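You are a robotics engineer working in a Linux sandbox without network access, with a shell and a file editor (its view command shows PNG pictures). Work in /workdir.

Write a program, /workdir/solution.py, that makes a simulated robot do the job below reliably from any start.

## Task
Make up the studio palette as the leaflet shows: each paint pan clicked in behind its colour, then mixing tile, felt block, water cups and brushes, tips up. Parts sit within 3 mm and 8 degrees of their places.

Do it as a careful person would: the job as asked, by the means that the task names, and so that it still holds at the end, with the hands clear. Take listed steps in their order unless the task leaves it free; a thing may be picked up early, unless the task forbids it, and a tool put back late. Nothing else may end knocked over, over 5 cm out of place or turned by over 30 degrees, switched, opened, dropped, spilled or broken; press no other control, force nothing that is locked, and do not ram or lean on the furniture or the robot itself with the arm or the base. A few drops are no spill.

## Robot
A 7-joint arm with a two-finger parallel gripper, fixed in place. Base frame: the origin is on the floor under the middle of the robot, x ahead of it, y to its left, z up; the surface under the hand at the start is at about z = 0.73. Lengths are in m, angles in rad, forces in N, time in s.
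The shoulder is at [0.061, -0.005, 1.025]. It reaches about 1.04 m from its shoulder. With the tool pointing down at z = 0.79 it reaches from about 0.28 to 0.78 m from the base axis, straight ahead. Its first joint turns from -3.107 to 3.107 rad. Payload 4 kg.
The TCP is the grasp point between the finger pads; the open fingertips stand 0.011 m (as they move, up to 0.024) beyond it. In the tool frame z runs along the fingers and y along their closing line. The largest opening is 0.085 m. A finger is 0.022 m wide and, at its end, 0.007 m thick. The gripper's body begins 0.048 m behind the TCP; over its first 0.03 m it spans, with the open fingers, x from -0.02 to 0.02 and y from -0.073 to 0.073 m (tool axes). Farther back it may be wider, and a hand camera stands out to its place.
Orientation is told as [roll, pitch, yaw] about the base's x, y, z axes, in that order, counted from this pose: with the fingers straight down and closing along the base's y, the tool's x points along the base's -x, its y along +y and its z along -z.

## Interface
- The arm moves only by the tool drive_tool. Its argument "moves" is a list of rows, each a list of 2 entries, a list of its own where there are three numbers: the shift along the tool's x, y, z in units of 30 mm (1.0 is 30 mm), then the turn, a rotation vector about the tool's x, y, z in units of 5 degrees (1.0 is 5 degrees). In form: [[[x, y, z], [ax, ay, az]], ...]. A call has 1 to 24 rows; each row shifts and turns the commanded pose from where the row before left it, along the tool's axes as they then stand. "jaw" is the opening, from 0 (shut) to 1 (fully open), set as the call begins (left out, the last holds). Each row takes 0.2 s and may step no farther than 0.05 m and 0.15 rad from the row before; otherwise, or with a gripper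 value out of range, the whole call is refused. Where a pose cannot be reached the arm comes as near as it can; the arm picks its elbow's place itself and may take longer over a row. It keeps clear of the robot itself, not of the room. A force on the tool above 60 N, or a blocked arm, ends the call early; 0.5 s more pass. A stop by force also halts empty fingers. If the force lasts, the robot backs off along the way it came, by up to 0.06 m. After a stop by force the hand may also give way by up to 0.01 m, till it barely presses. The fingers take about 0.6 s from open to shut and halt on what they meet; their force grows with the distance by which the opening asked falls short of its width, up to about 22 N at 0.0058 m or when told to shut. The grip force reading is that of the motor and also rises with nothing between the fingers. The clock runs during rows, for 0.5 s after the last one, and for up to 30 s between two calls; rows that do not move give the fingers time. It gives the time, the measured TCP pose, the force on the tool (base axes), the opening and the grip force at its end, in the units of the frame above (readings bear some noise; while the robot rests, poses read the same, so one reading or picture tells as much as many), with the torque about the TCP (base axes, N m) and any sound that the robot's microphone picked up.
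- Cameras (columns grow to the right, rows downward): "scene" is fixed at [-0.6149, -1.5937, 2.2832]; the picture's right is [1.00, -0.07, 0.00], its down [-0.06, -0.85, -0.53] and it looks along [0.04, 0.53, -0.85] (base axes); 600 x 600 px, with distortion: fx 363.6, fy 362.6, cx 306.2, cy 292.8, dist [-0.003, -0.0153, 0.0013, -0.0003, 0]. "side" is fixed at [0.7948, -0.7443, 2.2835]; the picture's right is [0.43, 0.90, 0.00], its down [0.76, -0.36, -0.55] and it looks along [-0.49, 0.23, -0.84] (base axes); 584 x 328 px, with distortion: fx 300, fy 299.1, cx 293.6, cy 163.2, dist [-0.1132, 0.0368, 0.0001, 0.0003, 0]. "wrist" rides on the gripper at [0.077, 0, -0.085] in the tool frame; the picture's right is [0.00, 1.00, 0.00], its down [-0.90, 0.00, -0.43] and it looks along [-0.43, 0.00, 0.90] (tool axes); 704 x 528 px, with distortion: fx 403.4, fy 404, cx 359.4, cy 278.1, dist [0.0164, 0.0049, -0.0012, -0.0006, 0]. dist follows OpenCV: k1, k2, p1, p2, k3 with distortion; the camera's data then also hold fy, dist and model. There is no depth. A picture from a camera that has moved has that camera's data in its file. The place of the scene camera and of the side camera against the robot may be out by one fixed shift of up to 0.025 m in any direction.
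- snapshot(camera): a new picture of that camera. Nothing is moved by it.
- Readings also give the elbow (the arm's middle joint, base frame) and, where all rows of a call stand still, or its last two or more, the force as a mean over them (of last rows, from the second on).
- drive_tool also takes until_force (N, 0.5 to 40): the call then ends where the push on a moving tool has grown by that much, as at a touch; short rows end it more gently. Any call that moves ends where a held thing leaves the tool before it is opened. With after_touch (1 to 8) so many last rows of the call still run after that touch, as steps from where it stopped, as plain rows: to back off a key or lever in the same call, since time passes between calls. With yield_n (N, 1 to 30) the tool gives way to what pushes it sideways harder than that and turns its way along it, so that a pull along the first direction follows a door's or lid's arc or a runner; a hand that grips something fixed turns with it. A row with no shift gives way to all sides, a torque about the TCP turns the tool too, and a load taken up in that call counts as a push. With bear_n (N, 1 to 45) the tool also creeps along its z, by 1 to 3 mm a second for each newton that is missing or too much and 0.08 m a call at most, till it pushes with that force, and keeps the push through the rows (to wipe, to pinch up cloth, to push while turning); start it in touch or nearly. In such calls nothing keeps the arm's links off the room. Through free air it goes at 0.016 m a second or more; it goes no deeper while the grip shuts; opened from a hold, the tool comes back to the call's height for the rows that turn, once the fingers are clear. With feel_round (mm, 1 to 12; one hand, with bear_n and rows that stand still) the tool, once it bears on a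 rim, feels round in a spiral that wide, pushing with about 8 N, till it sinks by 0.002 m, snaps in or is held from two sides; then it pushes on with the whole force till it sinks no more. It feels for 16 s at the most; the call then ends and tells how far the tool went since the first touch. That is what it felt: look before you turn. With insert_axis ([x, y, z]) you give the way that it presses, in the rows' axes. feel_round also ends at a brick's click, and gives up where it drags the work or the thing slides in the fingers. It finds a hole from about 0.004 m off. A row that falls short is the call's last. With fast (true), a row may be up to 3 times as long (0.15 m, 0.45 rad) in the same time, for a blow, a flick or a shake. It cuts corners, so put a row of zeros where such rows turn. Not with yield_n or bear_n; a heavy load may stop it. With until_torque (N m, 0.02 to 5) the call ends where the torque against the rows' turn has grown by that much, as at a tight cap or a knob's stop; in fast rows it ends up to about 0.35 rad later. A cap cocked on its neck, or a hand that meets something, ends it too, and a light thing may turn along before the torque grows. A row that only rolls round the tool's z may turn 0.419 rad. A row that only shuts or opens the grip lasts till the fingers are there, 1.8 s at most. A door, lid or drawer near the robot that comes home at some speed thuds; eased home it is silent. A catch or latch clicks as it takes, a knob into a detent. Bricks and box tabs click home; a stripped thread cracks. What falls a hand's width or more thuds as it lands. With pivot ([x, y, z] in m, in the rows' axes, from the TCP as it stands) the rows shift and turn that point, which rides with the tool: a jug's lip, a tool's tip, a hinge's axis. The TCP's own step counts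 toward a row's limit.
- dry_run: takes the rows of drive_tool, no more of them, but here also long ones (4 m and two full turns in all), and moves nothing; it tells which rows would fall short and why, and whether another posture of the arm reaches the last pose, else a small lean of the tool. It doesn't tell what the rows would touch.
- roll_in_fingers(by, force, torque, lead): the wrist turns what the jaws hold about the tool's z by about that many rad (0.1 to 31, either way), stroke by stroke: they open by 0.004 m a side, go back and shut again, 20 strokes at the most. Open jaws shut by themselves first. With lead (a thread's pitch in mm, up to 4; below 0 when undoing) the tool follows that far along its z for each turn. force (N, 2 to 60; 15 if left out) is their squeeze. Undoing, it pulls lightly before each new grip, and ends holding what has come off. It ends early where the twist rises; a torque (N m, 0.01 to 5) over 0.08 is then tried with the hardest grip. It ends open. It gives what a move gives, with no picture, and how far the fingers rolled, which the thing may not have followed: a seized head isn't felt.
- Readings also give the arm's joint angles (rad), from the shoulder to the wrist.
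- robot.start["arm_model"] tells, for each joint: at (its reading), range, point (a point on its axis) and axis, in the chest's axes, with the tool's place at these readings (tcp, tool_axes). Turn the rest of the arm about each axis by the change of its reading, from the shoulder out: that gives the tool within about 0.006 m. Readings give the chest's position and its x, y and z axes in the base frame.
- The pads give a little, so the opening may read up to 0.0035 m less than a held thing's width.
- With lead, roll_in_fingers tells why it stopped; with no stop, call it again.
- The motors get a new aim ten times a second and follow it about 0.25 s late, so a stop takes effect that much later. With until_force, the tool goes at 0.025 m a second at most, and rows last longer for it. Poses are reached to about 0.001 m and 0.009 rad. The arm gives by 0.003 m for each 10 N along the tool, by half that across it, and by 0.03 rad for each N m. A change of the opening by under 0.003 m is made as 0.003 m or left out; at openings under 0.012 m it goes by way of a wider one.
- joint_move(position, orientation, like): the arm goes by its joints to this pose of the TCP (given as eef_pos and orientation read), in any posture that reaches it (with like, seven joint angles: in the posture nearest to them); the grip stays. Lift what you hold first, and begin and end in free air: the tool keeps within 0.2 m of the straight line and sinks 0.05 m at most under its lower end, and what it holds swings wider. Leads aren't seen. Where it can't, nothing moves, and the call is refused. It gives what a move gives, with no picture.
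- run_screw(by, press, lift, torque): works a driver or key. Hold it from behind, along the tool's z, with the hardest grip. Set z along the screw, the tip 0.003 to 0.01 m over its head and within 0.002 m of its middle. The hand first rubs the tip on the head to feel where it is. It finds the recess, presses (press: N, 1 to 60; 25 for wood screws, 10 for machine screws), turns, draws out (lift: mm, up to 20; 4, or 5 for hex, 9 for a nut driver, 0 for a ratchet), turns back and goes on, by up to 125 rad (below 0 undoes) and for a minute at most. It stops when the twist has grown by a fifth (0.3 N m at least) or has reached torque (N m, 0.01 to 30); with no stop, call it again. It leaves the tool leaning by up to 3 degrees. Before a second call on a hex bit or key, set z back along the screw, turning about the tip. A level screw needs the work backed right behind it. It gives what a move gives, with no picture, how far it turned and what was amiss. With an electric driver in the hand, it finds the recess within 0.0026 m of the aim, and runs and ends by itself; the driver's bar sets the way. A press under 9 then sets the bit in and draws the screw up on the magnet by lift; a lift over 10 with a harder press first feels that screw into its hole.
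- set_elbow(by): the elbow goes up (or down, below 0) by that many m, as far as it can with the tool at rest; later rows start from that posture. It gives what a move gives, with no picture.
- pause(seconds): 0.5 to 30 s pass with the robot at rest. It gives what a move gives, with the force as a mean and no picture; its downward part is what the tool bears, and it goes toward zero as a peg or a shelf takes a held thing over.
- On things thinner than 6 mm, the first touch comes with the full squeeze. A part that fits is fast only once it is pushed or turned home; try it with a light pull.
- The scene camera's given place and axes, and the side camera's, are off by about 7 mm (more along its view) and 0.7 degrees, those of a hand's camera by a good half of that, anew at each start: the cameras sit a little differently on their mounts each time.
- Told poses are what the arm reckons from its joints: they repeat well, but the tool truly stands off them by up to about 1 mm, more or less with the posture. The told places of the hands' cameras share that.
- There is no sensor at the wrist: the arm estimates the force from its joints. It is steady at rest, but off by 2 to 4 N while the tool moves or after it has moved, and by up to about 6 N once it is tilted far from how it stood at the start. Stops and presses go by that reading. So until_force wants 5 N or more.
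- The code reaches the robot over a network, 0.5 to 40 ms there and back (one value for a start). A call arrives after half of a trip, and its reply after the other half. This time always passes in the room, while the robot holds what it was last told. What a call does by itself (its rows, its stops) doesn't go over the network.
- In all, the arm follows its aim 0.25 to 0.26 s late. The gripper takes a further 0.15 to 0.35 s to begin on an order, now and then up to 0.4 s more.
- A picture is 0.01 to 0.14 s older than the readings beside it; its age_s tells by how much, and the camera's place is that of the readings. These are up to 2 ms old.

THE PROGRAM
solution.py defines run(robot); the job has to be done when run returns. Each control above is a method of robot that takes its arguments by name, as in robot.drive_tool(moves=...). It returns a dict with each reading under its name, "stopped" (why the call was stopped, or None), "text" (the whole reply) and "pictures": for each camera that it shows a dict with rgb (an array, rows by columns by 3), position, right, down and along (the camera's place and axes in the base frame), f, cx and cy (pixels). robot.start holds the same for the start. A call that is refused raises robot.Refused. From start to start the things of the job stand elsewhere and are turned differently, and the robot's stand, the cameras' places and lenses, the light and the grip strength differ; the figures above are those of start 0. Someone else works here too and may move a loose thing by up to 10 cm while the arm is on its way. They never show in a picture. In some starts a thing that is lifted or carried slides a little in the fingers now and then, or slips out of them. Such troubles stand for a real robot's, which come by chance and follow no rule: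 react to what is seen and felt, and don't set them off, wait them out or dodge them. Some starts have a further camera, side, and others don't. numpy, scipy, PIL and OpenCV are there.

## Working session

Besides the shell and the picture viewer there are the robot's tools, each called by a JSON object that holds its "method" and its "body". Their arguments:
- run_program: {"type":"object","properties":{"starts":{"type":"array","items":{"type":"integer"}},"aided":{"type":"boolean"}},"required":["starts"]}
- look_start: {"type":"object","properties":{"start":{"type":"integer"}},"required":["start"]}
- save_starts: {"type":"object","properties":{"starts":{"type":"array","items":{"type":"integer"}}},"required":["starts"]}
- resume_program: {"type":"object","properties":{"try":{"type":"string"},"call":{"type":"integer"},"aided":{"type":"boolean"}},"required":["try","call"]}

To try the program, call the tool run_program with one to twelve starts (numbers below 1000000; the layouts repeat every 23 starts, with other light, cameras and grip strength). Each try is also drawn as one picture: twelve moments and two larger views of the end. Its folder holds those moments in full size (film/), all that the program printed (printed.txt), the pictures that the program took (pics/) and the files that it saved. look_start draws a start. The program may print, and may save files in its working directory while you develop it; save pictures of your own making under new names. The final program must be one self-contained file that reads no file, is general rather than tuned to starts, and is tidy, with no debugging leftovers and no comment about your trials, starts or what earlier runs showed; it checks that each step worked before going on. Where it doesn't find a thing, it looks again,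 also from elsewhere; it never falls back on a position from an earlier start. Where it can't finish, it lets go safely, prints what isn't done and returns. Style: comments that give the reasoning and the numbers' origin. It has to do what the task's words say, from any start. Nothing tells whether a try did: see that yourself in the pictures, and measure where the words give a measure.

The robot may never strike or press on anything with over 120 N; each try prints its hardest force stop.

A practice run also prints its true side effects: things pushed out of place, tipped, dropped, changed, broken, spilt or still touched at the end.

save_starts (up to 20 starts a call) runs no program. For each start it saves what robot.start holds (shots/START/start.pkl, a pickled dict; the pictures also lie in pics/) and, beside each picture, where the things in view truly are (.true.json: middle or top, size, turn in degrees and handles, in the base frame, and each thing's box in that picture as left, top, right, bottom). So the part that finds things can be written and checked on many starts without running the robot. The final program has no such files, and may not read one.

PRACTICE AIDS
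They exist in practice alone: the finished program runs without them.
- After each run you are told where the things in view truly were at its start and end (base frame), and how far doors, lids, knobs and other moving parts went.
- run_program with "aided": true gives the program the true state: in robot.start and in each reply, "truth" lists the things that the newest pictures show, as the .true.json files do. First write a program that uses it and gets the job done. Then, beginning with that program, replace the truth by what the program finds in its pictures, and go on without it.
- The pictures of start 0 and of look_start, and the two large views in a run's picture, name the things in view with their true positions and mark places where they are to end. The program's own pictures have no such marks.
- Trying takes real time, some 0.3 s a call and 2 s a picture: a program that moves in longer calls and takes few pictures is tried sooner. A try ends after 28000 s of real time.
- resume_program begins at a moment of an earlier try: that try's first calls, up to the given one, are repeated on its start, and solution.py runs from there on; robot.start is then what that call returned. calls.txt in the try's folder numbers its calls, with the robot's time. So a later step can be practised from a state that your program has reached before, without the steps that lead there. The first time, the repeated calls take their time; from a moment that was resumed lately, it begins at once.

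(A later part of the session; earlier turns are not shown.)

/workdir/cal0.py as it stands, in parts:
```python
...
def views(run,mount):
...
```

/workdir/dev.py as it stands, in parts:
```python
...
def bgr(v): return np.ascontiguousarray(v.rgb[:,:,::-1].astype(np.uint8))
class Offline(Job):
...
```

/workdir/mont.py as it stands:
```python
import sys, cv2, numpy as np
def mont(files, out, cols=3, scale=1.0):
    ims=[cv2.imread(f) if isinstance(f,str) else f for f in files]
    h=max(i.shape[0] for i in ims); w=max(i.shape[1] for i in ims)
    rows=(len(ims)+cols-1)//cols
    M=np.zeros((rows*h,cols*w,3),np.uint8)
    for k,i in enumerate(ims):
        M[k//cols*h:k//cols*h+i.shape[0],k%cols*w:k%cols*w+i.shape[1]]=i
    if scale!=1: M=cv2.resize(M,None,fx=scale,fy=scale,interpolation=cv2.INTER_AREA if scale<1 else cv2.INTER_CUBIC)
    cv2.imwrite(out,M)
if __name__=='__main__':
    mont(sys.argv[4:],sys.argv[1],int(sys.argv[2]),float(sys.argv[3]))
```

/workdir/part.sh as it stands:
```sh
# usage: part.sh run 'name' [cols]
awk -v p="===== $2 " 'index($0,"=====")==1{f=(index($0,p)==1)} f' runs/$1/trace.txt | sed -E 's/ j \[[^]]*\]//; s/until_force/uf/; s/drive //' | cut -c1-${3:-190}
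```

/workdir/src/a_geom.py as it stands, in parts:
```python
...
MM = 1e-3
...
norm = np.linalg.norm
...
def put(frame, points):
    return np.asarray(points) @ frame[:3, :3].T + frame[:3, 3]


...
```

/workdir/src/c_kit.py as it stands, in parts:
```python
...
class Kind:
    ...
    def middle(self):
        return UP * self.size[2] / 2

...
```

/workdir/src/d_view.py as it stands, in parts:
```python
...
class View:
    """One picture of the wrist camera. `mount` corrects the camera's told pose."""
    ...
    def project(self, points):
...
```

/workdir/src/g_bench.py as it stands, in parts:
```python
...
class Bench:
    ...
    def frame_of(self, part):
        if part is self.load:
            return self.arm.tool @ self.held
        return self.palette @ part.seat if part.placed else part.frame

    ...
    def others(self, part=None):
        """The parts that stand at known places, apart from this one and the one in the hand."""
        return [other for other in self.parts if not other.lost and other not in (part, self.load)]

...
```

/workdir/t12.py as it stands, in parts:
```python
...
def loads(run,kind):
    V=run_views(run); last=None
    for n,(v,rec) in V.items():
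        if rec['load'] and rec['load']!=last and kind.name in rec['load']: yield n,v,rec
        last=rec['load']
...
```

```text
    f=_fit(outline,guess,doubt,*a,**k); LAST['f']=f; LAST['g']=guess; LAST['all'].append(round(float(f.agreement),2)); return f
  File "solution.py", line 611, in fit_outline
    seen = [view.find_edges(nudged(guess, step), outline, span) for view in views]
            ~~~~~~~~~~~~~~~^^^^^^^^^^^^^^^^^^^^^^^^^^^^^^^^^^^^
  File "solution.py", line 552, in find_edges
    rows = whole[self.shows(put(frame, whole[:, PLACE]))]
                 ~~~~~~~~~~^^^^^^^^^^^^^^^^^^^^^^^^^^^^^
  File "solution.py", line 538, in shows
    return self.sample(self.area, self.project(points)[None], cv2.BORDER_CONSTANT)[0] > 0.99
           ~~~~~~~~~~~^^^^^^^^^^^^^^^^^^^^^^^^^^^^^^^^^^^^^^^^^^^^^^^^^^^^^^^^^^^^
  File "solution.py", line 535, in sample
    return cv2.remap(image, pixels.astype(np.float32), None, cv2.INTER_LINEAR, borderMode=border)
           ~~~~~~~~~^^^^^^^^^^^^^^^^^^^^^^^^^^^^^^^^^^^^^^^^^^^^^^^^^^^^^^^^^^^^^^^^^^^^^^^^^^^^^
cv2.error: OpenCV(4.12.0) /io/opencv/modules/imgproc/src/imgwarp.cpp:1703: error: (-215:Assertion failed) !_map1.empty() in function 'remap'

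start 12: the program ran to its end; ended at 2145 s after 1063 calls; force stops 0; side effects: none; picture: runs/018_start12/film.png
truly, at the start (base frame, m): studio palette middle [0.54, 0.073, 0.751], turned -93.0 degrees; water cup middle [0.63, -0.156, 0.757], turned 96.0 degrees; mop brush middle [0.688, -0.166, 0.805], turned -86.0 degrees; water cup middle [0.63, -0.245, 0.757], turned -86.0 degrees; mop brush middle [0.693, -0.236, 0.805], turned -86.0 degrees; mixing tile middle [0.566, -0.209, 0.746], turned -86.0 degrees; felt blotting block middle [0.5, -0.195, 0.749], turned 16.0 degrees; yellow paint pan middle [0.644, 0.36, 0.742], turned -90.0 degrees; orange paint pan middle [0.528, 0.304, 0.742], turned -90.0 degrees; red paint pan middle [0.702, 0.416, 0.742], turned -90.0 degrees; pink paint pan middle [0.586, 0.36, 0.742], turned -90.0 degrees; purple paint pan middle [0.702, 0.304, 0.742], turned -90.0 degrees; blue paint pan middle [0.528, 0.416, 0.742], turned -90.0 degrees; teal paint pan middle [0.586, 0.304, 0.742], turned -90.0 degrees; green paint pan middle [0.702, 0.36, 0.742], turned -90.0 degrees; brown paint pan middle [0.528, 0.36, 0.742], turned -90.0 degrees
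truly, at the end (base frame, m): studio palette middle [0.457, 0.07, 0.751], turned -90.0 degrees; water cup middle [0.462, -0.045, 0.763], turned 86.0 degrees; mop brush middle [0.52, -0.066, 0.817], turned 118.0 degrees; water cup middle [0.404, -0.046, 0.763], turned -68.0 degrees; mop brush middle [0.52, -0.02, 0.817], turned -137.0 degrees; mixing tile middle [0.517, 0.154, 0.752], turned -90.0 degrees; felt blotting block middle [0.516, 0.052, 0.755], turned -90.0 degrees; yellow paint pan middle [0.465, 0.194, 0.752], turned -90.0 degrees; orange paint pan middle [0.465, 0.159, 0.752], turned -90.0 degrees; red paint pan middle [0.465, 0.124, 0.752], turned -89.0 degrees; pink paint pan middle [0.465, 0.089, 0.752], turned -89.0 degrees; purple paint pan middle [0.465, 0.054, 0.752], turned 89.0 degrees; blue paint pan middle [0.465, 0.019, 0.752], turned -90.0 degrees; teal paint pan middle [0.409, 0.195, 0.752], turned -91.0 degrees; green paint pan middle [0.409, 0.16, 0.752], turned -90.0 degrees; brown paint pan middle [0.409, 0.125, 0.752], turned 90.0 degrees
Try 1 of 8: paint pan 2 is no longer between the fingers
Try 1 of 8: paint pan 4 is no longer between the fingers
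Try 2 of 8: paint pan 4 is not between the fingers
Try 3 of 8: paint pan 4 is not between the fingers
Try 4 of 8: paint pan 4 is not between the fingers
Try 5 of 8: paint pan 4 is not between the fingers
Try 6 of 8: paint pan 4 is not between the fingers
Try 7 of 8: paint pan 4 is not between the fingers
Try 8 of 8: paint pan 4 is not between the fingers
Try 1 of 8: paint pan 6 is no longer between the fingers
Try 2 of 8: the hand has no way to the place of paint pan 6
Try 1 of 8: paint pan 9 is no longer between the fingers
Try 2 of 8: paint pan 9 is not where it was seen
Try 3 of 8: paint pan 9 is nowhere to be seen
Try 4 of 8: paint pan 9 is not in its place yet
Try 5 of 8: paint pan 9 is not in its place yet
Try 1 of 8: paint pan 10 is no longer between the fingers
Try 1 of 8: paint pan 11 is no longer between the fingers
Try 1 of 8: mixing tile is no longer between the fingers
Try 1 of 8: felt block is no longer between the fingers
Try 2 of 8: felt block is not in its place yet
Try 1 of 8: water cup 2 is no longer between the fingers
Try 1 of 8: brush 1 is no longer between the fingers
Try 1 of 8: brush 2 is no longer between the fingers
Try 2 of 8: brush 2 is not in its place yet
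Try 3 of 8: brush 2 is not in its place yet
Try 1 of 8: paint pan 4 is not where it was seen
Try 2 of 8: paint pan 4 is not in its place yet
The palette is made up.

start 22: the program ran to its end; ended at 3973 s after 1771 calls; force stops 0; side effects: none; picture: runs/018_start22/film.png
truly, at the start (base frame, m): studio palette middle [0.543, 0.064, 0.751], turned -85.0 degrees; water cup middle [0.639, -0.163, 0.757], turned 175.0 degrees; mop brush middle [0.693, -0.175, 0.805], turned -81.0 degrees; water cup middle [0.642, -0.259, 0.757], turned -81.0 degrees; mop brush middle [0.704, -0.244, 0.805], turned -81.0 degrees; mixing tile middle [0.576, -0.229, 0.746], turned -81.0 degrees; felt blotting block middle [0.518, -0.238, 0.749], turned -81.0 degrees; yellow paint pan middle [0.644, 0.36, 0.742], turned -90.0 degrees; orange paint pan middle [0.528, 0.304, 0.742], turned -90.0 degrees; red paint pan middle [0.702, 0.416, 0.742], turned -90.0 degrees; pink paint pan middle [0.586, 0.36, 0.742], turned -90.0 degrees; purple paint pan middle [0.702, 0.304, 0.742], turned -90.0 degrees; blue paint pan middle [0.528, 0.416, 0.742], turned -90.0 degrees; teal paint pan middle [0.586, 0.304, 0.742], turned -90.0 degrees; green paint pan middle [0.702, 0.36, 0.742], turned -90.0 degrees; brown paint pan middle [0.528, 0.36, 0.742], turned -90.0 degrees
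truly, at the end (base frame, m): studio palette middle [0.54, 0.06, 0.751], turned -84.0 degrees; water cup middle [0.501, -0.06, 0.763], turned -146.0 degrees; mop brush middle [0.615, -0.064, 0.818], turned 66.0 degrees; water cup middle [0.558, -0.054, 0.763], turned -107.0 degrees; mop brush middle [0.612, -0.023, 0.817], turned 4.0 degrees; mixing tile middle [0.59, 0.151, 0.752], turned -84.0 degrees; felt blotting block middle [0.602, 0.049, 0.755], turned -84.0 degrees; yellow paint pan middle [0.534, 0.186, 0.752], turned -84.0 degrees; orange paint pan middle [0.538, 0.151, 0.752], turned -84.0 degrees; red paint pan middle [0.542, 0.116, 0.752], turned -84.0 degrees; pink paint pan middle [0.405, -0.007, 0.745], turned 2.0 degrees; purple paint pan middle [0.549, 0.046, 0.752], turned -84.0 degrees; blue paint pan middle [0.406, -0.011, 0.768], turned -180.0 degrees; teal paint pan middle [0.479, 0.18, 0.752], turned -84.0 degrees; green paint pan middle [0.482, 0.145, 0.752], turned -84.0 degrees; brown paint pan middle [0.486, 0.11, 0.752], turned -84.0 degrees
 place yet
Try 4 of 8: paint pan 7 is not the pan that stands there
Try 5 of 8: paint pan 7 is not between the fingers
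Try 6 of 8: paint pan 7 is not between the fingers
Try 7 of 8: paint pan 7 is not between the fingers
Try 8 of 8: paint pan 7 is not between the fingers
Try 1 of 8: paint pan 8 is no longer between the fingers
Try 1 of 8: the hand has no way to the place of paint pan 11
Try 2 of 8: the hand has no way to the place of paint pan 11
Try 3 of 8: the hand has no way to the place of paint pan 11
Try 4 of 8: the hand has no way to the place of paint pan 11
Try 5 of 8: the hand has no way to the place of paint pan 11
Try 6 of 8: the hand has no way to the place of paint pan 11
Try 7 of 8: the hand has no way to the place of paint pan 11
Try 8 of 8: the hand has no way to the place of paint pan 11
Try 1 of 8: mixing tile is no longer between the fingers
Try 1 of 8: felt block is no longer between the fingers
Try 1 of 8: water cup 2 is no longer between the fingers
Try 1 of 8: brush 1 is no longer between the fingers
Try 2 of 8: brush 1 is not in its place yet
Try 3 of 8: brush 1 is not in its place yet
Try 1 of 8: brush 2 is no longer between the fingers
Try 2 of 8: brush 2 is not in its place yet
Try 3 of 8: brush 2 is not in its place yet
Try 4 of 8: brush 2 is nowhere to be seen
Try 5 of 8: brush 2 is nowhere to be seen
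Try 6 of 8: brush 2 is nowhere to be seen
Try 7 of 8: brush 2 is nowhere to be seen
Try 8 of 8: brush 2 is nowhere to be seen
Try 1 of 8: paint pan 4 is not between the fingers
Try 2 of 8: paint pan 4 is not the pan that stands there
Try 3 of 8: paint pan 4 is not the pan that stands there
Try 4 of 8: paint pan 4 is not the pan that stands there
Try 5 of 8: paint pan 4 was not reached: the fingers met something on their way down
Try 6 of 8: paint pan 4 was not reached: the fingers met something on their way down
Try 7 of 8: paint pan 4 is not in its place yet
Try 8 of 8: paint pan 4 is not in its place yet
Try 1 of 8: paint pan 6 is not where it was seen
Try 2 of 8: paint pan 6 is not between the fingers
Try 3 of 8: paint pan 6 is not where it was seen
Try 4 of 8: the hand has no way to paint pan 6 where it lies
Try 5 of 8: the hand has no way to paint pan 6 where it lies
Try 6 of 8: the hand has no way to paint pan 6 where it lies
Try 7 of 8: the hand has no way to paint pan 6 where it lies
Try 8 of 8: the hand has no way to paint pan 6 where it lies
Try 1 of 8: brush 2 is not in its place yet
Not done: paint pan 4, paint pan 6
```

```bash
cd /workdir && for s in 0 1 2 3 4; do echo "-- $s"; grep -E "^(fallen|DROP)" runs/018_start$s/trace.txt | sed -E 's/paint //g; s/ (blotting|block)//g; s/\[([0-9.]+), ([0-9.]+), [0-9., ]*\] TRUE/\1 \2 T/' | uniq | awk '!/^DROP/' | cut -c8-150 | awk '{k=$1 $2 $3 $4; if(k!=p)print; p=k}'; done
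```

```text
-- 0
pan 6 False ([511.2, 330.9, 744.4], -4.3, 90.2) 0.86 0.86 T blue pan [0.51, 0.323, 0.744] -148.0 90 [0.734, 0.754]
pan 8 False ([517.9, 92.6, 753.2], -0.3, 133.9) 0.81 0.77 T pink pan [0.575, 0.083, 0.752] -93.0 0 [0.744, 0.76]
pan 8 False ([505.5, 243.3, 747.9], 16.0, 178.7) 0.98 0.97 T green pan [0.505, 0.243, 0.738] -74.0 180 [0.73, 0.746]
pan 8 False ([505.3, 243.6, 747.1], 15.8, 179.5) 0.95 0.94 T green pan [0.505, 0.243, 0.738] -74.0 180 [0.73, 0.746]
pan 8 False ([392.1, 83.3, 740.3], 11.3, 89.1) 0.96 0.96 T green pan [0.393, 0.075, 0.74] 108.0 90 [0.73, 0.75]
pan 11 False ([520.4, 88.2, 757.9], -2.2, 6.6) 0.95 0.73 T brown pan [0.519, 0.119, 0.752] -92.0 0 [0.744, 0.76]
mixing tile False ([570.2, -8.0, 758.6], -94.5, 13.1) 0.93 0.86 T mixing tile [0.57, -0.01, 0.765] -95.0 13 [0.745, 0.786]
water cup 2 True ([641.1, -264.5, 739.0], 1.9, 0.1) 0.43 0.41 T mop brush [0.703, -0.266, 0.805] -95.0 0 [0.738, 0.873]
brush 1 False ([618.3, -132.6, 779.3], -86.7, 91.3) 0.76 0.53 T water cup [0.584, -0.127, 0.755] -29.0 28 [0.726, 0.784]
brush 1 False ([422.3, 69.1, 736.4], 10.2, 90.1) 0.9 0.9 T mop brush [0.355, 0.057, 0.736] -80.0 90 [0.728, 0.743]
brush 1 False ([383.3, 136.3, 735.2], -79.6, 88.6) 0.86 0.86 T mop brush [0.395, 0.068, 0.736] 10.0 90 [0.728, 0.743]
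brush 2 False ([660.1, -112.7, 739.2], -7.6, 91.0) 0.7 0.7 T mop brush [0.622, -0.074, 0.817] 73.0 0 [0.75, 0.885]
water cup 2 True ([641.1, -264.5, 739.0], 1.9, 0.1) 0.47 0.43 T water cup [0.584, -0.127, 0.755] -29.0 27 [0.726, 0.784]
-- 1
pan 5 False ([620.1, 147.9, 755.6], -68.4, 89.9) 0.84 0.84 T purple pan [0.614, 0.145, 0.754] -36.0 90 [0.744, 0.764]
pan 5 False ([394.0, -66.8, 746.7], -9.1, 178.8) 0.99 0.99 T purple pan [0.394, -0.067, 0.738] 81.0 180 [0.73, 0.746]
pan 5 False ([393.1, -70.3, 740.8], -10.1, 88.2) 0.92 0.92 T purple pan [0.392, -0.077, 0.74] -102.0 90 [0.73, 0.75]
pan 5 False ([394.6, -64.2, 746.5], -11.5, 179.2) 0.99 0.99 T purple pan [0.395, -0.065, 0.738] 79.0 180 [0.73, 0.746]
pan 5 False ([393.7, -71.6, 740.5], -9.6, 87.9) 0.88 0.88 T purple pan [0.393, -0.078, 0.74] -100.0 90 [0.73, 0.75]
pan 5 False ([395.1, -57.0, 747.0], -10.7, 177.7) 0.97 0.97 T purple pan [0.395, -0.057, 0.738] 79.0 180 [0.73, 0.746]
pan 5 True ([395.1, -57.0, 747.0], -10.7, 177.7) 1.0 1.0 T purple pan [0.377, -0.005, 0.738] 81.0 180 [0.73, 0.746]
felt False ([494.6, -100.7, 746.4], 65.5, 19.3) 0.98 0.98 T felt [0.495, -0.105, 0.756] -114.0 19 [0.737, 0.776]
water cup 2 True ([528.0, -106.0, 730.4], 11.1, 0.2) 0.41 0.41 T water cup [0.529, -0.114, 0.755] -117.0 30 [0.725, 0.785]
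brush 1 False ([650.9, -125.8, 741.0], 127.4, 64.3) 0.94 0.94 T mop brush [0.614, -0.078, 0.77] -12.0 64 [0.734, 0.807]
brush 1 False ([419.1, 73.6, 737.2], 10.0, 90.3) 0.89 0.89 T mop brush [0.353, 0.062, 0.736] 100.0 90 [0.728, 0.743]
brush 1 False ([382.8, 134.4, 738.6], 99.7, 91.4) 0.87 0.87 T mop brush [0.394, 0.067, 0.736] -170.0 90 [0.729, 0.743]
brush 2 False ([617.8, -179.4, 744.5], 141.2, 90.0) 0.87 0.86 T mop brush [0.565, -0.138, 0.744] -129.0 90 [0.736, 0.753]
brush 2 False ([402.1, -23.4, 737.3], 79.4, 90.1) 0.87 0.86 T purple pan [0.377, -0.005, 0.738] 81.0 180 [0.73, 0.746]
pan 5 False ([377.3, -3.9, 747.2], -8.9, 178.8) 0.98 0.98 T purple pan [0.377, -0.005, 0.738] 81.0 180 [0.73, 0.746]
pan 5 False ([393.6, -72.1, 740.8], -8.4, 88.3) 0.87 0.87 T purple pan [0.393, -0.079, 0.74] -99.0 90 [0.73, 0.75]
pan 5 False ([395.4, -61.0, 746.8], -7.8, 178.8) 0.98 0.98 T purple pan [0.396, -0.062, 0.738] 82.0 180 [0.73, 0.746]
pan 5 False ([391.1, -85.2, 741.6], -9.7, 91.8) 0.86 0.85 T purple pan [0.393, -0.078, 0.74] -100.0 90 [0.73, 0.75]
-- 2
pan 5 False ([574.4, 157.4, 766.5], 3.3, 179.4) 0.99 0.99 T purple pan [0.575, 0.157, 0.758] -87.0 180 [0.75, 0.766]
pan 5 False ([376.1, -134.7, 745.0], 77.3, 89.3) 0.87 0.87 T purple pan [0.374, -0.141, 0.745] 160.0 90 [0.73, 0.76]
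pan 5 False ([379.7, -127.4, 745.9], 70.1, 179.4) 0.99 0.99 T purple pan [0.38, -0.128, 0.738] 160.0 180 [0.73, 0.746]
pan 5 False ([375.5, -136.2, 745.6], -17.2, 90.0) 0.85 0.85 T purple pan [0.373, -0.143, 0.745] 161.0 90 [0.73, 0.76]
pan 5 False ([378.1, -131.5, 746.7], 68.9, 179.2) 0.99 0.99 T purple pan [0.378, -0.132, 0.738] 159.0 180 [0.73, 0.746]
pan 5 False ([376.2, -137.0, 745.7], -122.8, 90.7) 0.87 0.87 T purple pan [0.374, -0.144, 0.745] 161.0 90 [0.73, 0.76]
pan 5 False ([377.7, -131.2, 746.0], 70.0, 179.4) 0.99 0.99 T purple pan [0.378, -0.131, 0.738] 160.0 180 [0.73, 0.746]
pan 6 False ([533.3, 260.4, 741.4], -0.0, 95.6) 0.82 0.8 T blue pan [0.533, 0.251, 0.74] -42.0 90 [0.73, 0.75]
brush 1 False ([697.3, -119.0, 736.7], 57.3, 89.6) 0.85 0.85 T mop brush [0.734, -0.062, 0.736] -33.0 90 [0.727, 0.744]
brush 1 False ([437.5, 158.5, 736.4], -160.4, 89.9) 0.85 0.81 T green pan [0.487, 0.16, 0.752] -88.0 0 [0.744, 0.76]
brush 1 False ([411.4, -42.3, 734.7], -110.9, 73.2) 0.9 0.9 T mop brush [0.388, -0.103, 0.754] 176.0 72 [0.725, 0.782]
brush 2 False ([663.1, -209.8, 745.7], -62.8, 91.1) 0.91 0.91 T mop brush [0.632, -0.15, 0.744] 27.0 90 [0.736, 0.752]
brush 2 False ([663.3, -209.8, 745.6], -62.7, 91.3) 0.9 0.9 T mop brush [0.632, -0.15, 0.744] 27.0 90 [0.736, 0.752]
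brush 2 False ([605.8, -61.1, 750.9], 134.3, 4.0) 0.82 0.82 T mop brush [0.602, -0.058, 0.817] -72.0 4 [0.75, 0.885]
brush 1 False ([385.2, -148.6, 766.7], -23.3, 104.6) 0.84 0.84 T purple pan [0.374, -0.139, 0.745] 160.0 90 [0.73, 0.76]
brush 1 False ([414.8, -34.1, 735.6], -112.7, 74.7) 0.91 0.9 T mop brush [0.389, -0.094, 0.752] 174.0 74 [0.725, 0.779]
pan 5 False ([548.1, 57.2, 754.5], 0.4, 163.4) 0.96 0.96 T pink pan [0.545, 0.092, 0.752] -88.0 0 [0.744, 0.76]
pan 5 False ([547.9, 56.5, 755.2], 2.1, 163.7) 0.78 0.76 T blue pan [0.548, 0.022, 0.752] -88.0 0 [0.744, 0.76]
pan 5 False ([547.2, 56.3, 754.4], 2.1, 167.5) 0.76 0.73 T blue pan [0.548, 0.022, 0.752] -88.0 0 [0.744, 0.76]
-- 3
pan 3 False ([609.9, 285.9, 744.8], 25.0, 90.1) 0.99 0.99 T red pan [0.606, 0.293, 0.744] -127.0 90 [0.734, 0.754]
pan 5 False ([668.6, 229.2, 740.6], -30.4, 84.9) 0.95 0.95 T purple pan [0.665, 0.222, 0.74] -170.0 90 [0.73, 0.75]
pan 6 False ([494.6, 90.8, 756.9], 3.9, 156.4) 0.97 0.79 T pink pan [0.548, 0.094, 0.752] -84.0 0 [0.744, 0.76]
pan 6 False ([485.4, 159.0, 756.4], 4.4, 172.8) 0.98 0.83 T orange pan [0.542, 0.164, 0.752] -85.0 0 [0.744, 0.76]
water cup 1 True ([601.2, -143.6, 792.0], -16.8, 0.2) 0.52 0.52 T water cup [0.618, -0.171, 0.757] -78.0 0 [0.738, 0.776]
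water cup 2 True ([379.6, -125.4, 730.7], -20.0, 0.0) 0.43 0.4 T water cup [0.38, -0.125, 0.749] -97.0 0 [0.73, 0.768]
brush 1 False ([626.4, -174.6, 742.9], 126.0, 85.4) 0.89 0.88 T mop brush [0.587, -0.12, 0.749] -148.0 84 [0.734, 0.764]
brush 1 False ([438.2, 162.7, 735.2], -160.3, 87.9) 0.86 0.86 T green pan [0.486, 0.16, 0.752] -86.0 0 [0.744, 0.76]
brush 1 False ([352.4, 199.0, 736.5], -70.3, 89.0) 0.89 0.89 T mop brush [0.375, 0.134, 0.736] 20.0 90 [0.729, 0.743]
brush 2 False ([665.8, -200.8, 744.6], -57.1, 90.3) 0.89 0.89 T mop brush [0.629, -0.145, 0.744] -147.0 90 [0.736, 0.752]
brush 2 False ([439.5, 158.8, 738.0], 19.8, 91.4) 0.87 0.86 T green pan [0.486, 0.16, 0.752] -86.0 0 [0.744, 0.76]
brush 2 False ([352.6, 202.3, 736.4], -70.3, 89.2) 0.88 0.88 T mop brush [0.375, 0.137, 0.736] 20.0 90 [0.728, 0.743]
pan 6 True ([541.7, 182.9, 750.8], 4.8, 0.0) 0.83 0.78 T yellow pan [0.539, 0.199, 0.752] -85.0 0 [0.744, 0.76]
pan 6 False ([460.6, 194.7, 736.7], -86.2, 5.5) 0.84 0.74 T teal pan [0.483, 0.195, 0.752] -85.0 0 [0.744, 0.76]
water cup 2 True ([379.6, -125.4, 730.7], -20.0, 0.0) 0.37 0.36 T silver pan [0.497, 0.02, 0.752] -85.0 0 [0.744, 0.76]
-- 4
pan 3 False ([644.2, 200.3, 743.9], 6.2, 85.5) 0.86 0.86 T red pan [0.643, 0.208, 0.744] -33.0 90 [0.734, 0.754]
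pan 10 False ([597.5, 182.3, 746.7], 50.7, 92.9) 0.93 0.89 T yellow pan [0.553, 0.091, 0.752] -91.0 0 [0.744, 0.76]
pan 12 False ([493.6, -82.5, 755.4], -1.0, 167.0) 0.79 0.68 T blue pan [0.55, -0.084, 0.752] -91.0 0 [0.744, 0.76]
pan 12 False ([517.3, -17.1, 765.5], 80.5, 89.7) 0.93 0.93 T pink pan [0.55, -0.014, 0.752] -91.0 0 [0.744, 0.76]
felt False ([602.5, -162.7, 751.7], -90.9, 0.6) 0.87 0.87 T blue pan [0.55, -0.084, 0.752] -91.0 0 [0.744, 0.76]
felt False ([488.8, -227.7, 747.4], 18.2, 90.0) 0.98 0.98 T felt [0.485, -0.217, 0.746] -162.0 90 [0.73, 0.762]
brush 1 False ([749.6, -214.2, 738.0], 87.4, 88.7) 0.79 0.79 T mop brush [0.753, -0.146, 0.736] -3.0 90 [0.728, 0.744]
brush 2 False ([749.2, -215.9, 738.0], 87.5, 89.1) 0.76 0.76 T mop brush [0.753, -0.146, 0.736] -3.0 90 [0.728, 0.744]
brush 2 False ([749.9, -213.7, 737.9], 87.1, 89.8) 0.84 0.84 T mop brush [0.753, -0.146, 0.736] -3.0 90 [0.728, 0.744]
brush 2 False ([456.4, 166.5, 738.2], 19.9, 90.4) 0.86 0.86 T mop brush [0.392, 0.144, 0.736] 110.0 90 [0.728, 0.744]
brush 2 False ([350.4, 198.2, 736.9], -70.0, 89.4) 0.87 0.87 T mop brush [0.373, 0.133, 0.736] 20.0 90 [0.728, 0.743]
brush 2 False ([253.1, 76.1, 735.8], -79.3, 87.8) 0.91 0.91 T mop brush [0.264, 0.008, 0.736] -171.0 90 [0.728, 0.744]
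```

```bash
cd /workdir && cat > t26.py <<'E'
# collect the find_fallen cases (three views + state + truth) of harness runs into small pickles
import sys,re,os
from dev import *
os.makedirs('cases',exist_ok=True)
for run in sys.argv[1:]:
    R=pickle.load(open(f'runs/{run}/views.pkl','rb')); byn={r['n']:i for i,r in enumerate(R)}
    pics=sorted((f for f in glob.glob(f'runs/{run}/pics/*_wrist.png') if not f.endswith('/000_wrist.png')),key=lambda f:int(os.path.basename(f).split('_')[0]))
    if len(pics)!=len(R): print(run,'pics',len(pics),'recs',len(R))
    ns=[]; seen=set()
    for l in open(f'runs/{run}/trace.txt'):
        m=re.match(r'  #(\d+) PICTURE',l)
        if m: ns.append(int(m[1]))
        if l.startswith('survey for'): ns=[]
        m=re.match(r'fallen (.*?) (True|False) \((\[.*?\])',l)
        if m and (m[1],m[3]) not in seen and byn[ns[-1]]<len(pics):
            seen.add((m[1],m[3])); i=byn[ns[-1]]
            after=R[min(i+1,len(R)-1)]
            pickle.dump(dict(name=m[1],line=l,files=[pics[byn[n]] for n in ns],recs=[R[byn[n]] for n in ns],after=after),open(f'cases/{run}_{ns[-1]}.pkl','wb'))
E
timeout 500 python t26.py $(cd runs; ls -d 018_*); ls cases | wc -l; ls runs/018_start3/pics | tail -3; ls runs/018_start3/pics | wc -l
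```

```text
178
994_wrist.png
996_wrist.json
996_wrist.png
1188
```

```bash
cd /workdir && cat >> dev.py <<'E'
def load_case(f):
    c=pickle.load(open(f,'rb')); views=[]
    for rec,fn in zip(c['recs'],c['files']):
        p=json.load(open(fn[:-3]+'json')); p['rgb']=cv2.imread(fn)[:,:,::-1]
        views.append(View(p,rec['mount'],rec['tool'],rec['opening']))
    J=Offline(c['recs'][-1]); part=next(p for p in J.parts if p.name==c['name'])
    for p,(fr,l,pl,_) in zip(J.parts,c['after']['parts']):
        if p is not part and p.lost and not l and c['after']['n']>c['recs'][-1]['n']: p.frame,p.lost=fr,False
    key={'paint':'pan','mixing':'tile','felt':'felt','water':'cup','brush':'brush'}[part.name.split()[0]]
    if key=='pan': key='yellow orange red pink purple blue teal green brown black ochre silver'.split()[int(part.name.split()[-1])-1]
    T={}
    for rec in c['recs']:
        for t in rec['truth']:
            if key in t['name'] and not any(norm(put(J.frame_of(o),o.kind.middle())-t['centre'])<8*MM for o in J.others() if o.kind is part.kind): T[tuple(np.round(t['centre'],2))]=t
    return J,part,views,list(T.values())
def crop(im,u,r=90,k=1):
    im=cv2.copyMakeBorder(im,2*r*k,2*r*k,2*r*k,2*r*k,cv2.BORDER_CONSTANT); x,y=np.clip(u*k,0,[im.shape[1]-4*r*k,im.shape[0]-4*r*k]).astype(int)+2*r*k
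    return im[y-r*k:y+r*k,x-r*k:x+r*k]
E
cat > t27.py <<'E'
import sys,re
from dev import *
rows=[]; seen=[]
for f in sorted(glob.glob('cases/*.pkl')):
    c=pickle.load(open(f,'rb'))
    if not re.search(sys.argv[1],c['line']): continue
    J,part,views,T=load_case(f)
    key=(f.split('_')[1],[t['centre'] for t in T])
    if key in seen: continue
    seen.append(key)
    print(f[6:-4],part.name,[(t['centre'],t['yaw'],t.get('tilt')) for t in T])
    at=np.array(T[0]['centre']) if T else part.frame[:3,3]
    rows.append(np.hstack([crop(bgr(v),v.project(at),80) for v in views[:3]]))
while len(rows)%3: rows.append(rows[0]*0)
cv2.imwrite('v/cases.png',np.vstack([np.hstack(rows[i:i+3]) for i in range(0,len(rows),3)]))
E
timeout 300 python t27.py 'water cup'
```

```text
018_start0_634 water cup 2 [([0.584, -0.127, 0.755], -29.0, 28)]
018_start0_983 brush 1 [([0.614, -0.064, 0.778], -177.0, 90)]
018_start12_971 brush 2 [([0.376, -0.138, 0.744], 164.0, 100)]
018_start1_668 water cup 2 [([0.529, -0.114, 0.755], -117.0, 30)]
018_start3_592 water cup 1 [([0.642, -0.268, 0.757], 98.0, 180)]
018_start7_1044 water cup 2 [([0.569, -0.114, 0.75], -149.0, 90)]
018_start7_1363 brush 2 [([0.608, -0.108, 0.75], 16.0, 83)]
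018_start7_693 water cup 1 [([0.571, -0.113, 0.75], -149.0, 90)]
018_start8_595 water cup 1 [([0.542, -0.109, 0.755], -112.0, 64)]
```

View /workdir/v/cases.png

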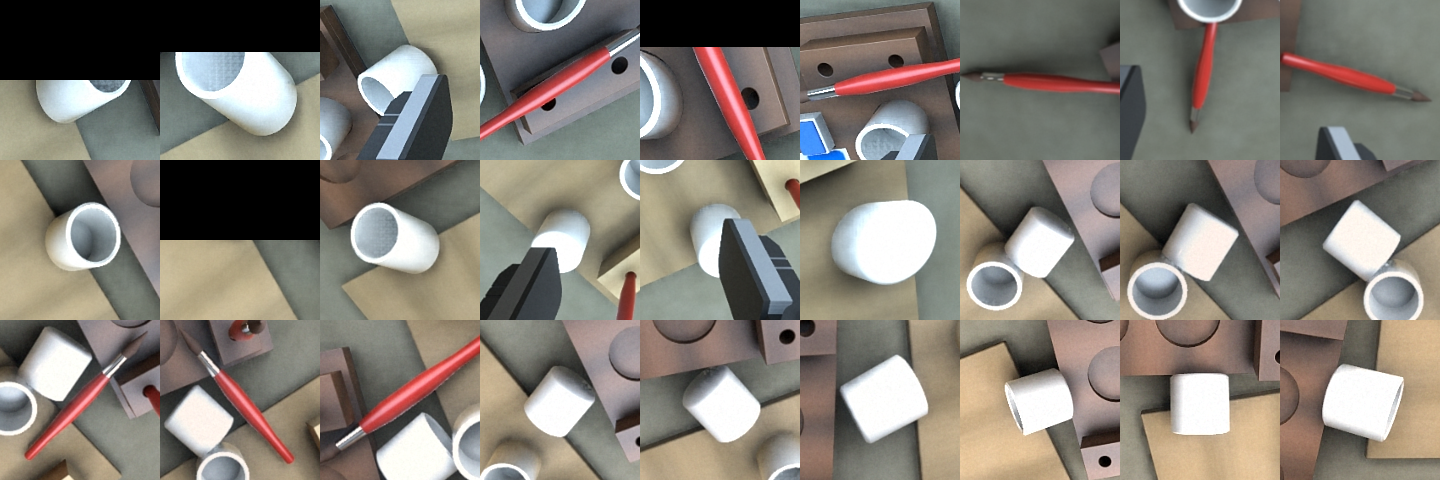

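```bash
cd /workdir && cat > t27.py <<'E'
import sys,re
from dev import *
rows=[]; seen=[]
for f in sorted(glob.glob('cases/*.pkl')):
    c=pickle.load(open(f,'rb'))
    if not re.search(sys.argv[1],c['name']): continue
    J,part,views,T=load_case(f)
    m=re.match(r'fallen (.*?) (True|False) \((\[.*?\]), ([-\d.]+), ([-\d.]+)',c['line']); got=next(fr for p,(fr,*_) in zip(J.parts,c['after']['parts']) if p is part)
    ok=m[2]=='False' and T and any(norm(put(got,part.kind.middle())-t['centre'])<4*MM and abs(float(m[5])-t['tilt'])<8 for t in T)
    key=(f.split('_')[1],part.name,[np.round(t['centre'],2).tolist() for t in T])
    if ok or key in seen or norm(part.frame[:2,3])<0.42: continue
    seen.append(key)
    print(len(rows),f[15:-4],part.name[6:],m[2],m[3],m[5],[(t['centre'],t['yaw'],t.get('tilt')) for t in T])
    at=np.array(T[0]['centre']) if T else np.array(json.loads(m[3]))*MM
    rows.append(np.hstack([crop(bgr(v),v.project(at),60) for v in views[:3]])); cv2.putText(rows[-1],str(len(rows)-1),(2,14),0,.5,(0,255,255),2)
while len(rows)%4: rows.append(rows[0]*0)
cv2.imwrite('v/cases.png',np.vstack([np.hstack(rows[i:i+4]) for i in range(0,len(rows),4)]))
E
timeout 500 python t27.py 'pan'
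```

```text
0 0_261 pan 8 False [517.9, 92.6, 753.2] 133.9 [([0.505, 0.243, 0.738], -74.0, 180)]
1 0_448 pan 11 False [520.4, 88.2, 757.9] 6.6 []
2 10_139 pan 4 False [497.8, 192.0, 734.9] 26.3 [([0.577, 0.158, 0.768], -90.0, 0)]
3 12_1005 pan 4 False [465.3, 88.5, 756.3] 173.8 [([0.542, 0.277, 0.744], -93.0, 90)]
4 12_427 pan 9 True [387.8, 191.4, 751.8] 0.1 [([0.437, 0.178, 0.765], -41.0, 90)]
5 22_1541 pan 4 False [542.3, 238.8, 746.5] 178.9 [([0.405, -0.008, 0.745], 2.0, 90)]
6 22_562 pan 7 False [363.2, 155.0, 746.2] 179.3 [([0.542, 0.24, 0.738], 70.0, 180)]
7 2_920 pan 5 False [548.1, 57.2, 754.5] 163.4 [([0.375, -0.14, 0.745], 160.0, 90)]
8 3_1384 pan 6 True [541.7, 182.9, 750.8] 0.0 [([0.503, 0.093, 0.768], 73.0, 180)]
9 3_243 pan 6 False [494.6, 90.8, 756.9] 156.4 [([0.541, 0.18, 0.765], -85.0, 42)]
10 4_376 pan 10 False [597.5, 182.3, 746.7] 92.9 []
11 4_471 pan 12 False [493.6, -82.5, 755.4] 167.0 []
12 7_358 pan 6 False [554.9, 19.4, 756.2] 176.2 [([0.552, 0.105, 0.765], -88.0, 43)]
13 8_242 pan 8 False [603.1, 238.9, 747.1] 177.5 []
```

View /workdir/v/cases.png

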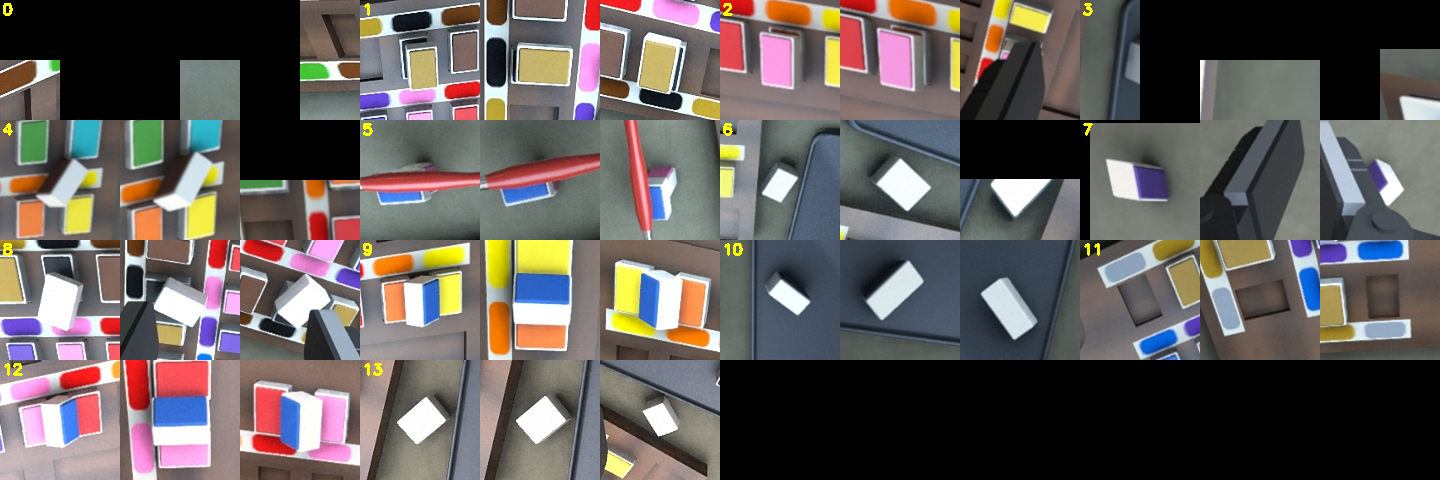

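```bash
cd /workdir && for s in 0 1 2 3 4 7 8 12 22; do echo "-- $s"; awk '/^=====/{p=$2 $3} p~/brush|inspect/' runs/018_start$s/trace.txt | grep -E "^(seated .* brush|see_load|plan \()|feel_round" | sed -E 's/ TRUE mop brush \[[^]]*\] [-0-9.]+ ([0-9]+) .*/ tilt \1/; s/^ +#([0-9]+).*feel_round.*/FEEL \1/; s/^plan \(.lean., ([0-9.]+).*/plan \1/; s/see_load (\[[^]]*\]).* tilt/load \1/; s/seated //; s/ iv [0-9.]+//' | tr '\n' ';' | sed 's/plan/\n plan/g' | cut -c1-330; echo; done
```

```text
-- 0

 plan 32.0;False brush 1 ag 0.11 off [7.2, -1.4] turn 5.5 tilt 90;
 plan 38.0;load [1.0, 0.1, -0.7, -0.5, -16.8, 0.0] 3;True brush 1 ag 1.00 off [1.0, 0.9] turn 0.2 tilt 0;
 plan 32.0;True brush 1 ag 0.95 off [0.2, -0.2] turn 0.2 tilt 0;

-- 1

 plan 32.0;
 plan 38.0;load [1.1, -0.2, -0.4, 0.9, -16.2, -0.0] 3;False brush 1 ag 0.99 off [3.9, -0.2] turn 2.7 tilt 4;
 plan 32.0;
 plan 38.0;load [1.1, -0.2, -0.4, 1.6, -13.2, -0.0] 4;False brush 2 ag 0.99 off [3.3, -0.2] turn 2.2 tilt 3;
 plan 32.0;load [1.0, 0.6, -0.2, 11.0, -9.1, 0.1] 1;True brush 2 ag 0.88 off [0.3, 0.5] turn 0.3 tilt 0;False brush 2 ag 1.00 off [0.6, 0.1] turn 0.2 tilt 0;True brush 2 ag 0.96 off [0.6, -0.0] turn 0.5 tilt 0;

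-- 2

 plan 32.0;
 plan 38.0;load [3.2, -0.1, -0.8, 5.1, -25.4, -0.2] 4;False brush 1 ag 0.98 off [4.3, -0.4] turn 3.2 tilt 4;
 plan 32.0;
 plan 38.0;load [0.5, 0.7, -1.4, 5.7, 50.4, 0.0] 0;False brush 2 ag 0.92 off [2.8, -1.1] turn 1.9 tilt 3;False brush 1 ag 0.00 off [0.0, 0.0] turn 0.0 tilt 3;
 plan 38.0;load [0.1, -0.2, -0.0, -0.5, -4.6, -0.1] 2;True brush 1 ag 0.96 off [0.1, 1.0] turn 0.1 tilt 0;
 plan 32.0;load [-1.1, -0.1, -0.7, -1.4, -0.9, 0.2] 0;True brush 2 ag 0.99 off [1.1, 0.8] turn 0.2 tilt 0;True brush 1 ag 1.00 off [0.5, 0.2] turn 0.1 tilt 0;True brush 2 ag 1.00 off [0.8, 0.1] turn 0.2 tilt 0;

-- 3

 plan 32.0;
 plan 38.0;load [1.2, 0.2, 0.2, -2.0, -8.9, 0.0] 3;True brush 1 ag 1.00 off [0.9, 1.2] turn 0.3 tilt 0;
 plan 32.0;
 plan 38.0;load [1.5, 0.6, -0.2, 2.0, -13.5, 0.2] 3;False brush 2 ag 1.00 off [3.5, 0.5] turn 2.1 tilt 3;
 plan 32.0;load [0.1, -0.7, -1.0, -18.6, -12.3, -0.1] 1;True brush 2 ag 1.00 off [0.9, 1.2] turn 0.1 tilt 0;False brush 1 ag 0.00 off [0.0, 0.0] turn 0.0 tilt 0;True brush 2 ag 1.00 off [0.1, 0.0] turn 0.2 tilt 0;True brush 1 ag 0.97 off [0.4, 0.3] turn 0.5 tilt 0;

-- 4

 plan 32.0;
 plan 38.0;load [-0.7, -0.6, 0.2, -5.7, 4.4, 0.1] 0;True brush 1 ag 1.00 off [0.8, 1.2] turn 0.2 tilt 0;
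 plan 38.0;
 plan 38.0;load [1.4, -0.2, -0.3, 1.0, -12.4, 0.1] 2;True brush 2 ag 1.00 off [0.7, 1.0] turn 0.1 tilt 0;False brush 1 ag 0.00 off [0.0, 0.0] turn 0.0 tilt 0;True brush 2 ag 1.00 off [0.1, 0.0] turn 0.1 tilt 0;True brush 1 ag 0.99 off [0.8, -0.1] turn 0.3 tilt 0;

-- 7

 plan 32.0;load [-0.3, -0.3, 0.0, -6.5, -4.2, -0.0] 1;True brush 1 ag 0.99 off [0.9, 1.3] turn 0.2 tilt 0;
 plan 32.0;
 plan 38.0;load [0.5, 0.4, 0.3, -0.3, -7.6, 0.1] 2;True brush 2 ag 0.98 off [0.2, 0.3] turn 0.1 tilt 0;True brush 1 ag 0.97 off [1.0, -0.1] turn 0.2 tilt 0;True brush 2 ag 1.00 off [0.4, 0.1] turn 0.2 tilt 0;

-- 8

 plan 32.0;
 plan 38.0;load [0.3, -0.4, -0.6, 1.5, -11.7, -0.2] 2;FEEL 1409;True brush 1 ag 0.99 off [1.3, 1.1] turn 0.1 tilt 0;
 plan 32.0;
 plan 38.0;load [-2.2, -0.4, 1.2, -3.8, 8.6, 0.1] 1;True brush 2 ag 0.99 off [1.2, 1.2] turn 0.1 tilt 0;True brush 1 ag 0.89 off [0.2, -0.3] turn 0.4 tilt 0;True brush 2 ag 1.00 off [0.7, -0.2] turn 0.3 tilt 0;

-- 12

 plan 32.0;False brush 1 ag 0.00 off [0.0, 0.0] turn 0.0 TRUE water cup [0.462, -0.045, 0.763] 86.0 0 [0.744, 0.782];
 plan 38.0;load [0.2, -0.2, -0.1, 1.7, -7.5, 0.1] 4;True brush 1 ag 0.98 off [0.4, 0.5] turn 0.2 tilt 0;
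 plan 32.0;
 plan 38.0;load [3.5, -0.6, -1.2, -3.5, -29.8, 0.1] 4;True brush 2 ag 0.99 off [0.3, 0.3] turn 0.4 tilt 0;True brush 1 ag 0.99 off [0.6, 0.1] turn 0.1 tilt 0;False brush 2 ag 1.00 off [1.1, 0.5] turn 0.4 tilt 0;True brush 2 ag 0.97 off [0.4, -0.5] turn 0.3 tilt 0;

-- 22

 plan 32.0;False brush 1 ag 0.09 off [6.1, -0.4] turn 7.4 tilt 83;
 plan 38.0;load [-0.4, -0.6, -0.0, 1.2, -2.1, -0.1] 1;True brush 1 ag 1.00 off [0.5, 0.9] turn 0.2 tilt 0;
 plan 32.0;False brush 1 ag 0.00 off [0.0, 0.0] turn 0.0 tilt 3;True brush 1 ag 0.97 off [2.1, -1.1] turn 1.1 tilt 3;
 plan 38.0;load [-0.9, -0.4, 0.1, -1.7, 1.0, 0.1] 2;False brush 2 ag 0.99 off [3.6, -0.3] turn 2.7 tilt 4;
 plan 32.0;load [-0.0, -0.2, -0.2, 4.7, -0.7, 0.1] 0;True brush 2 ag 0.99 off [0.2, 1.1] turn 0.1 tilt 0;
```

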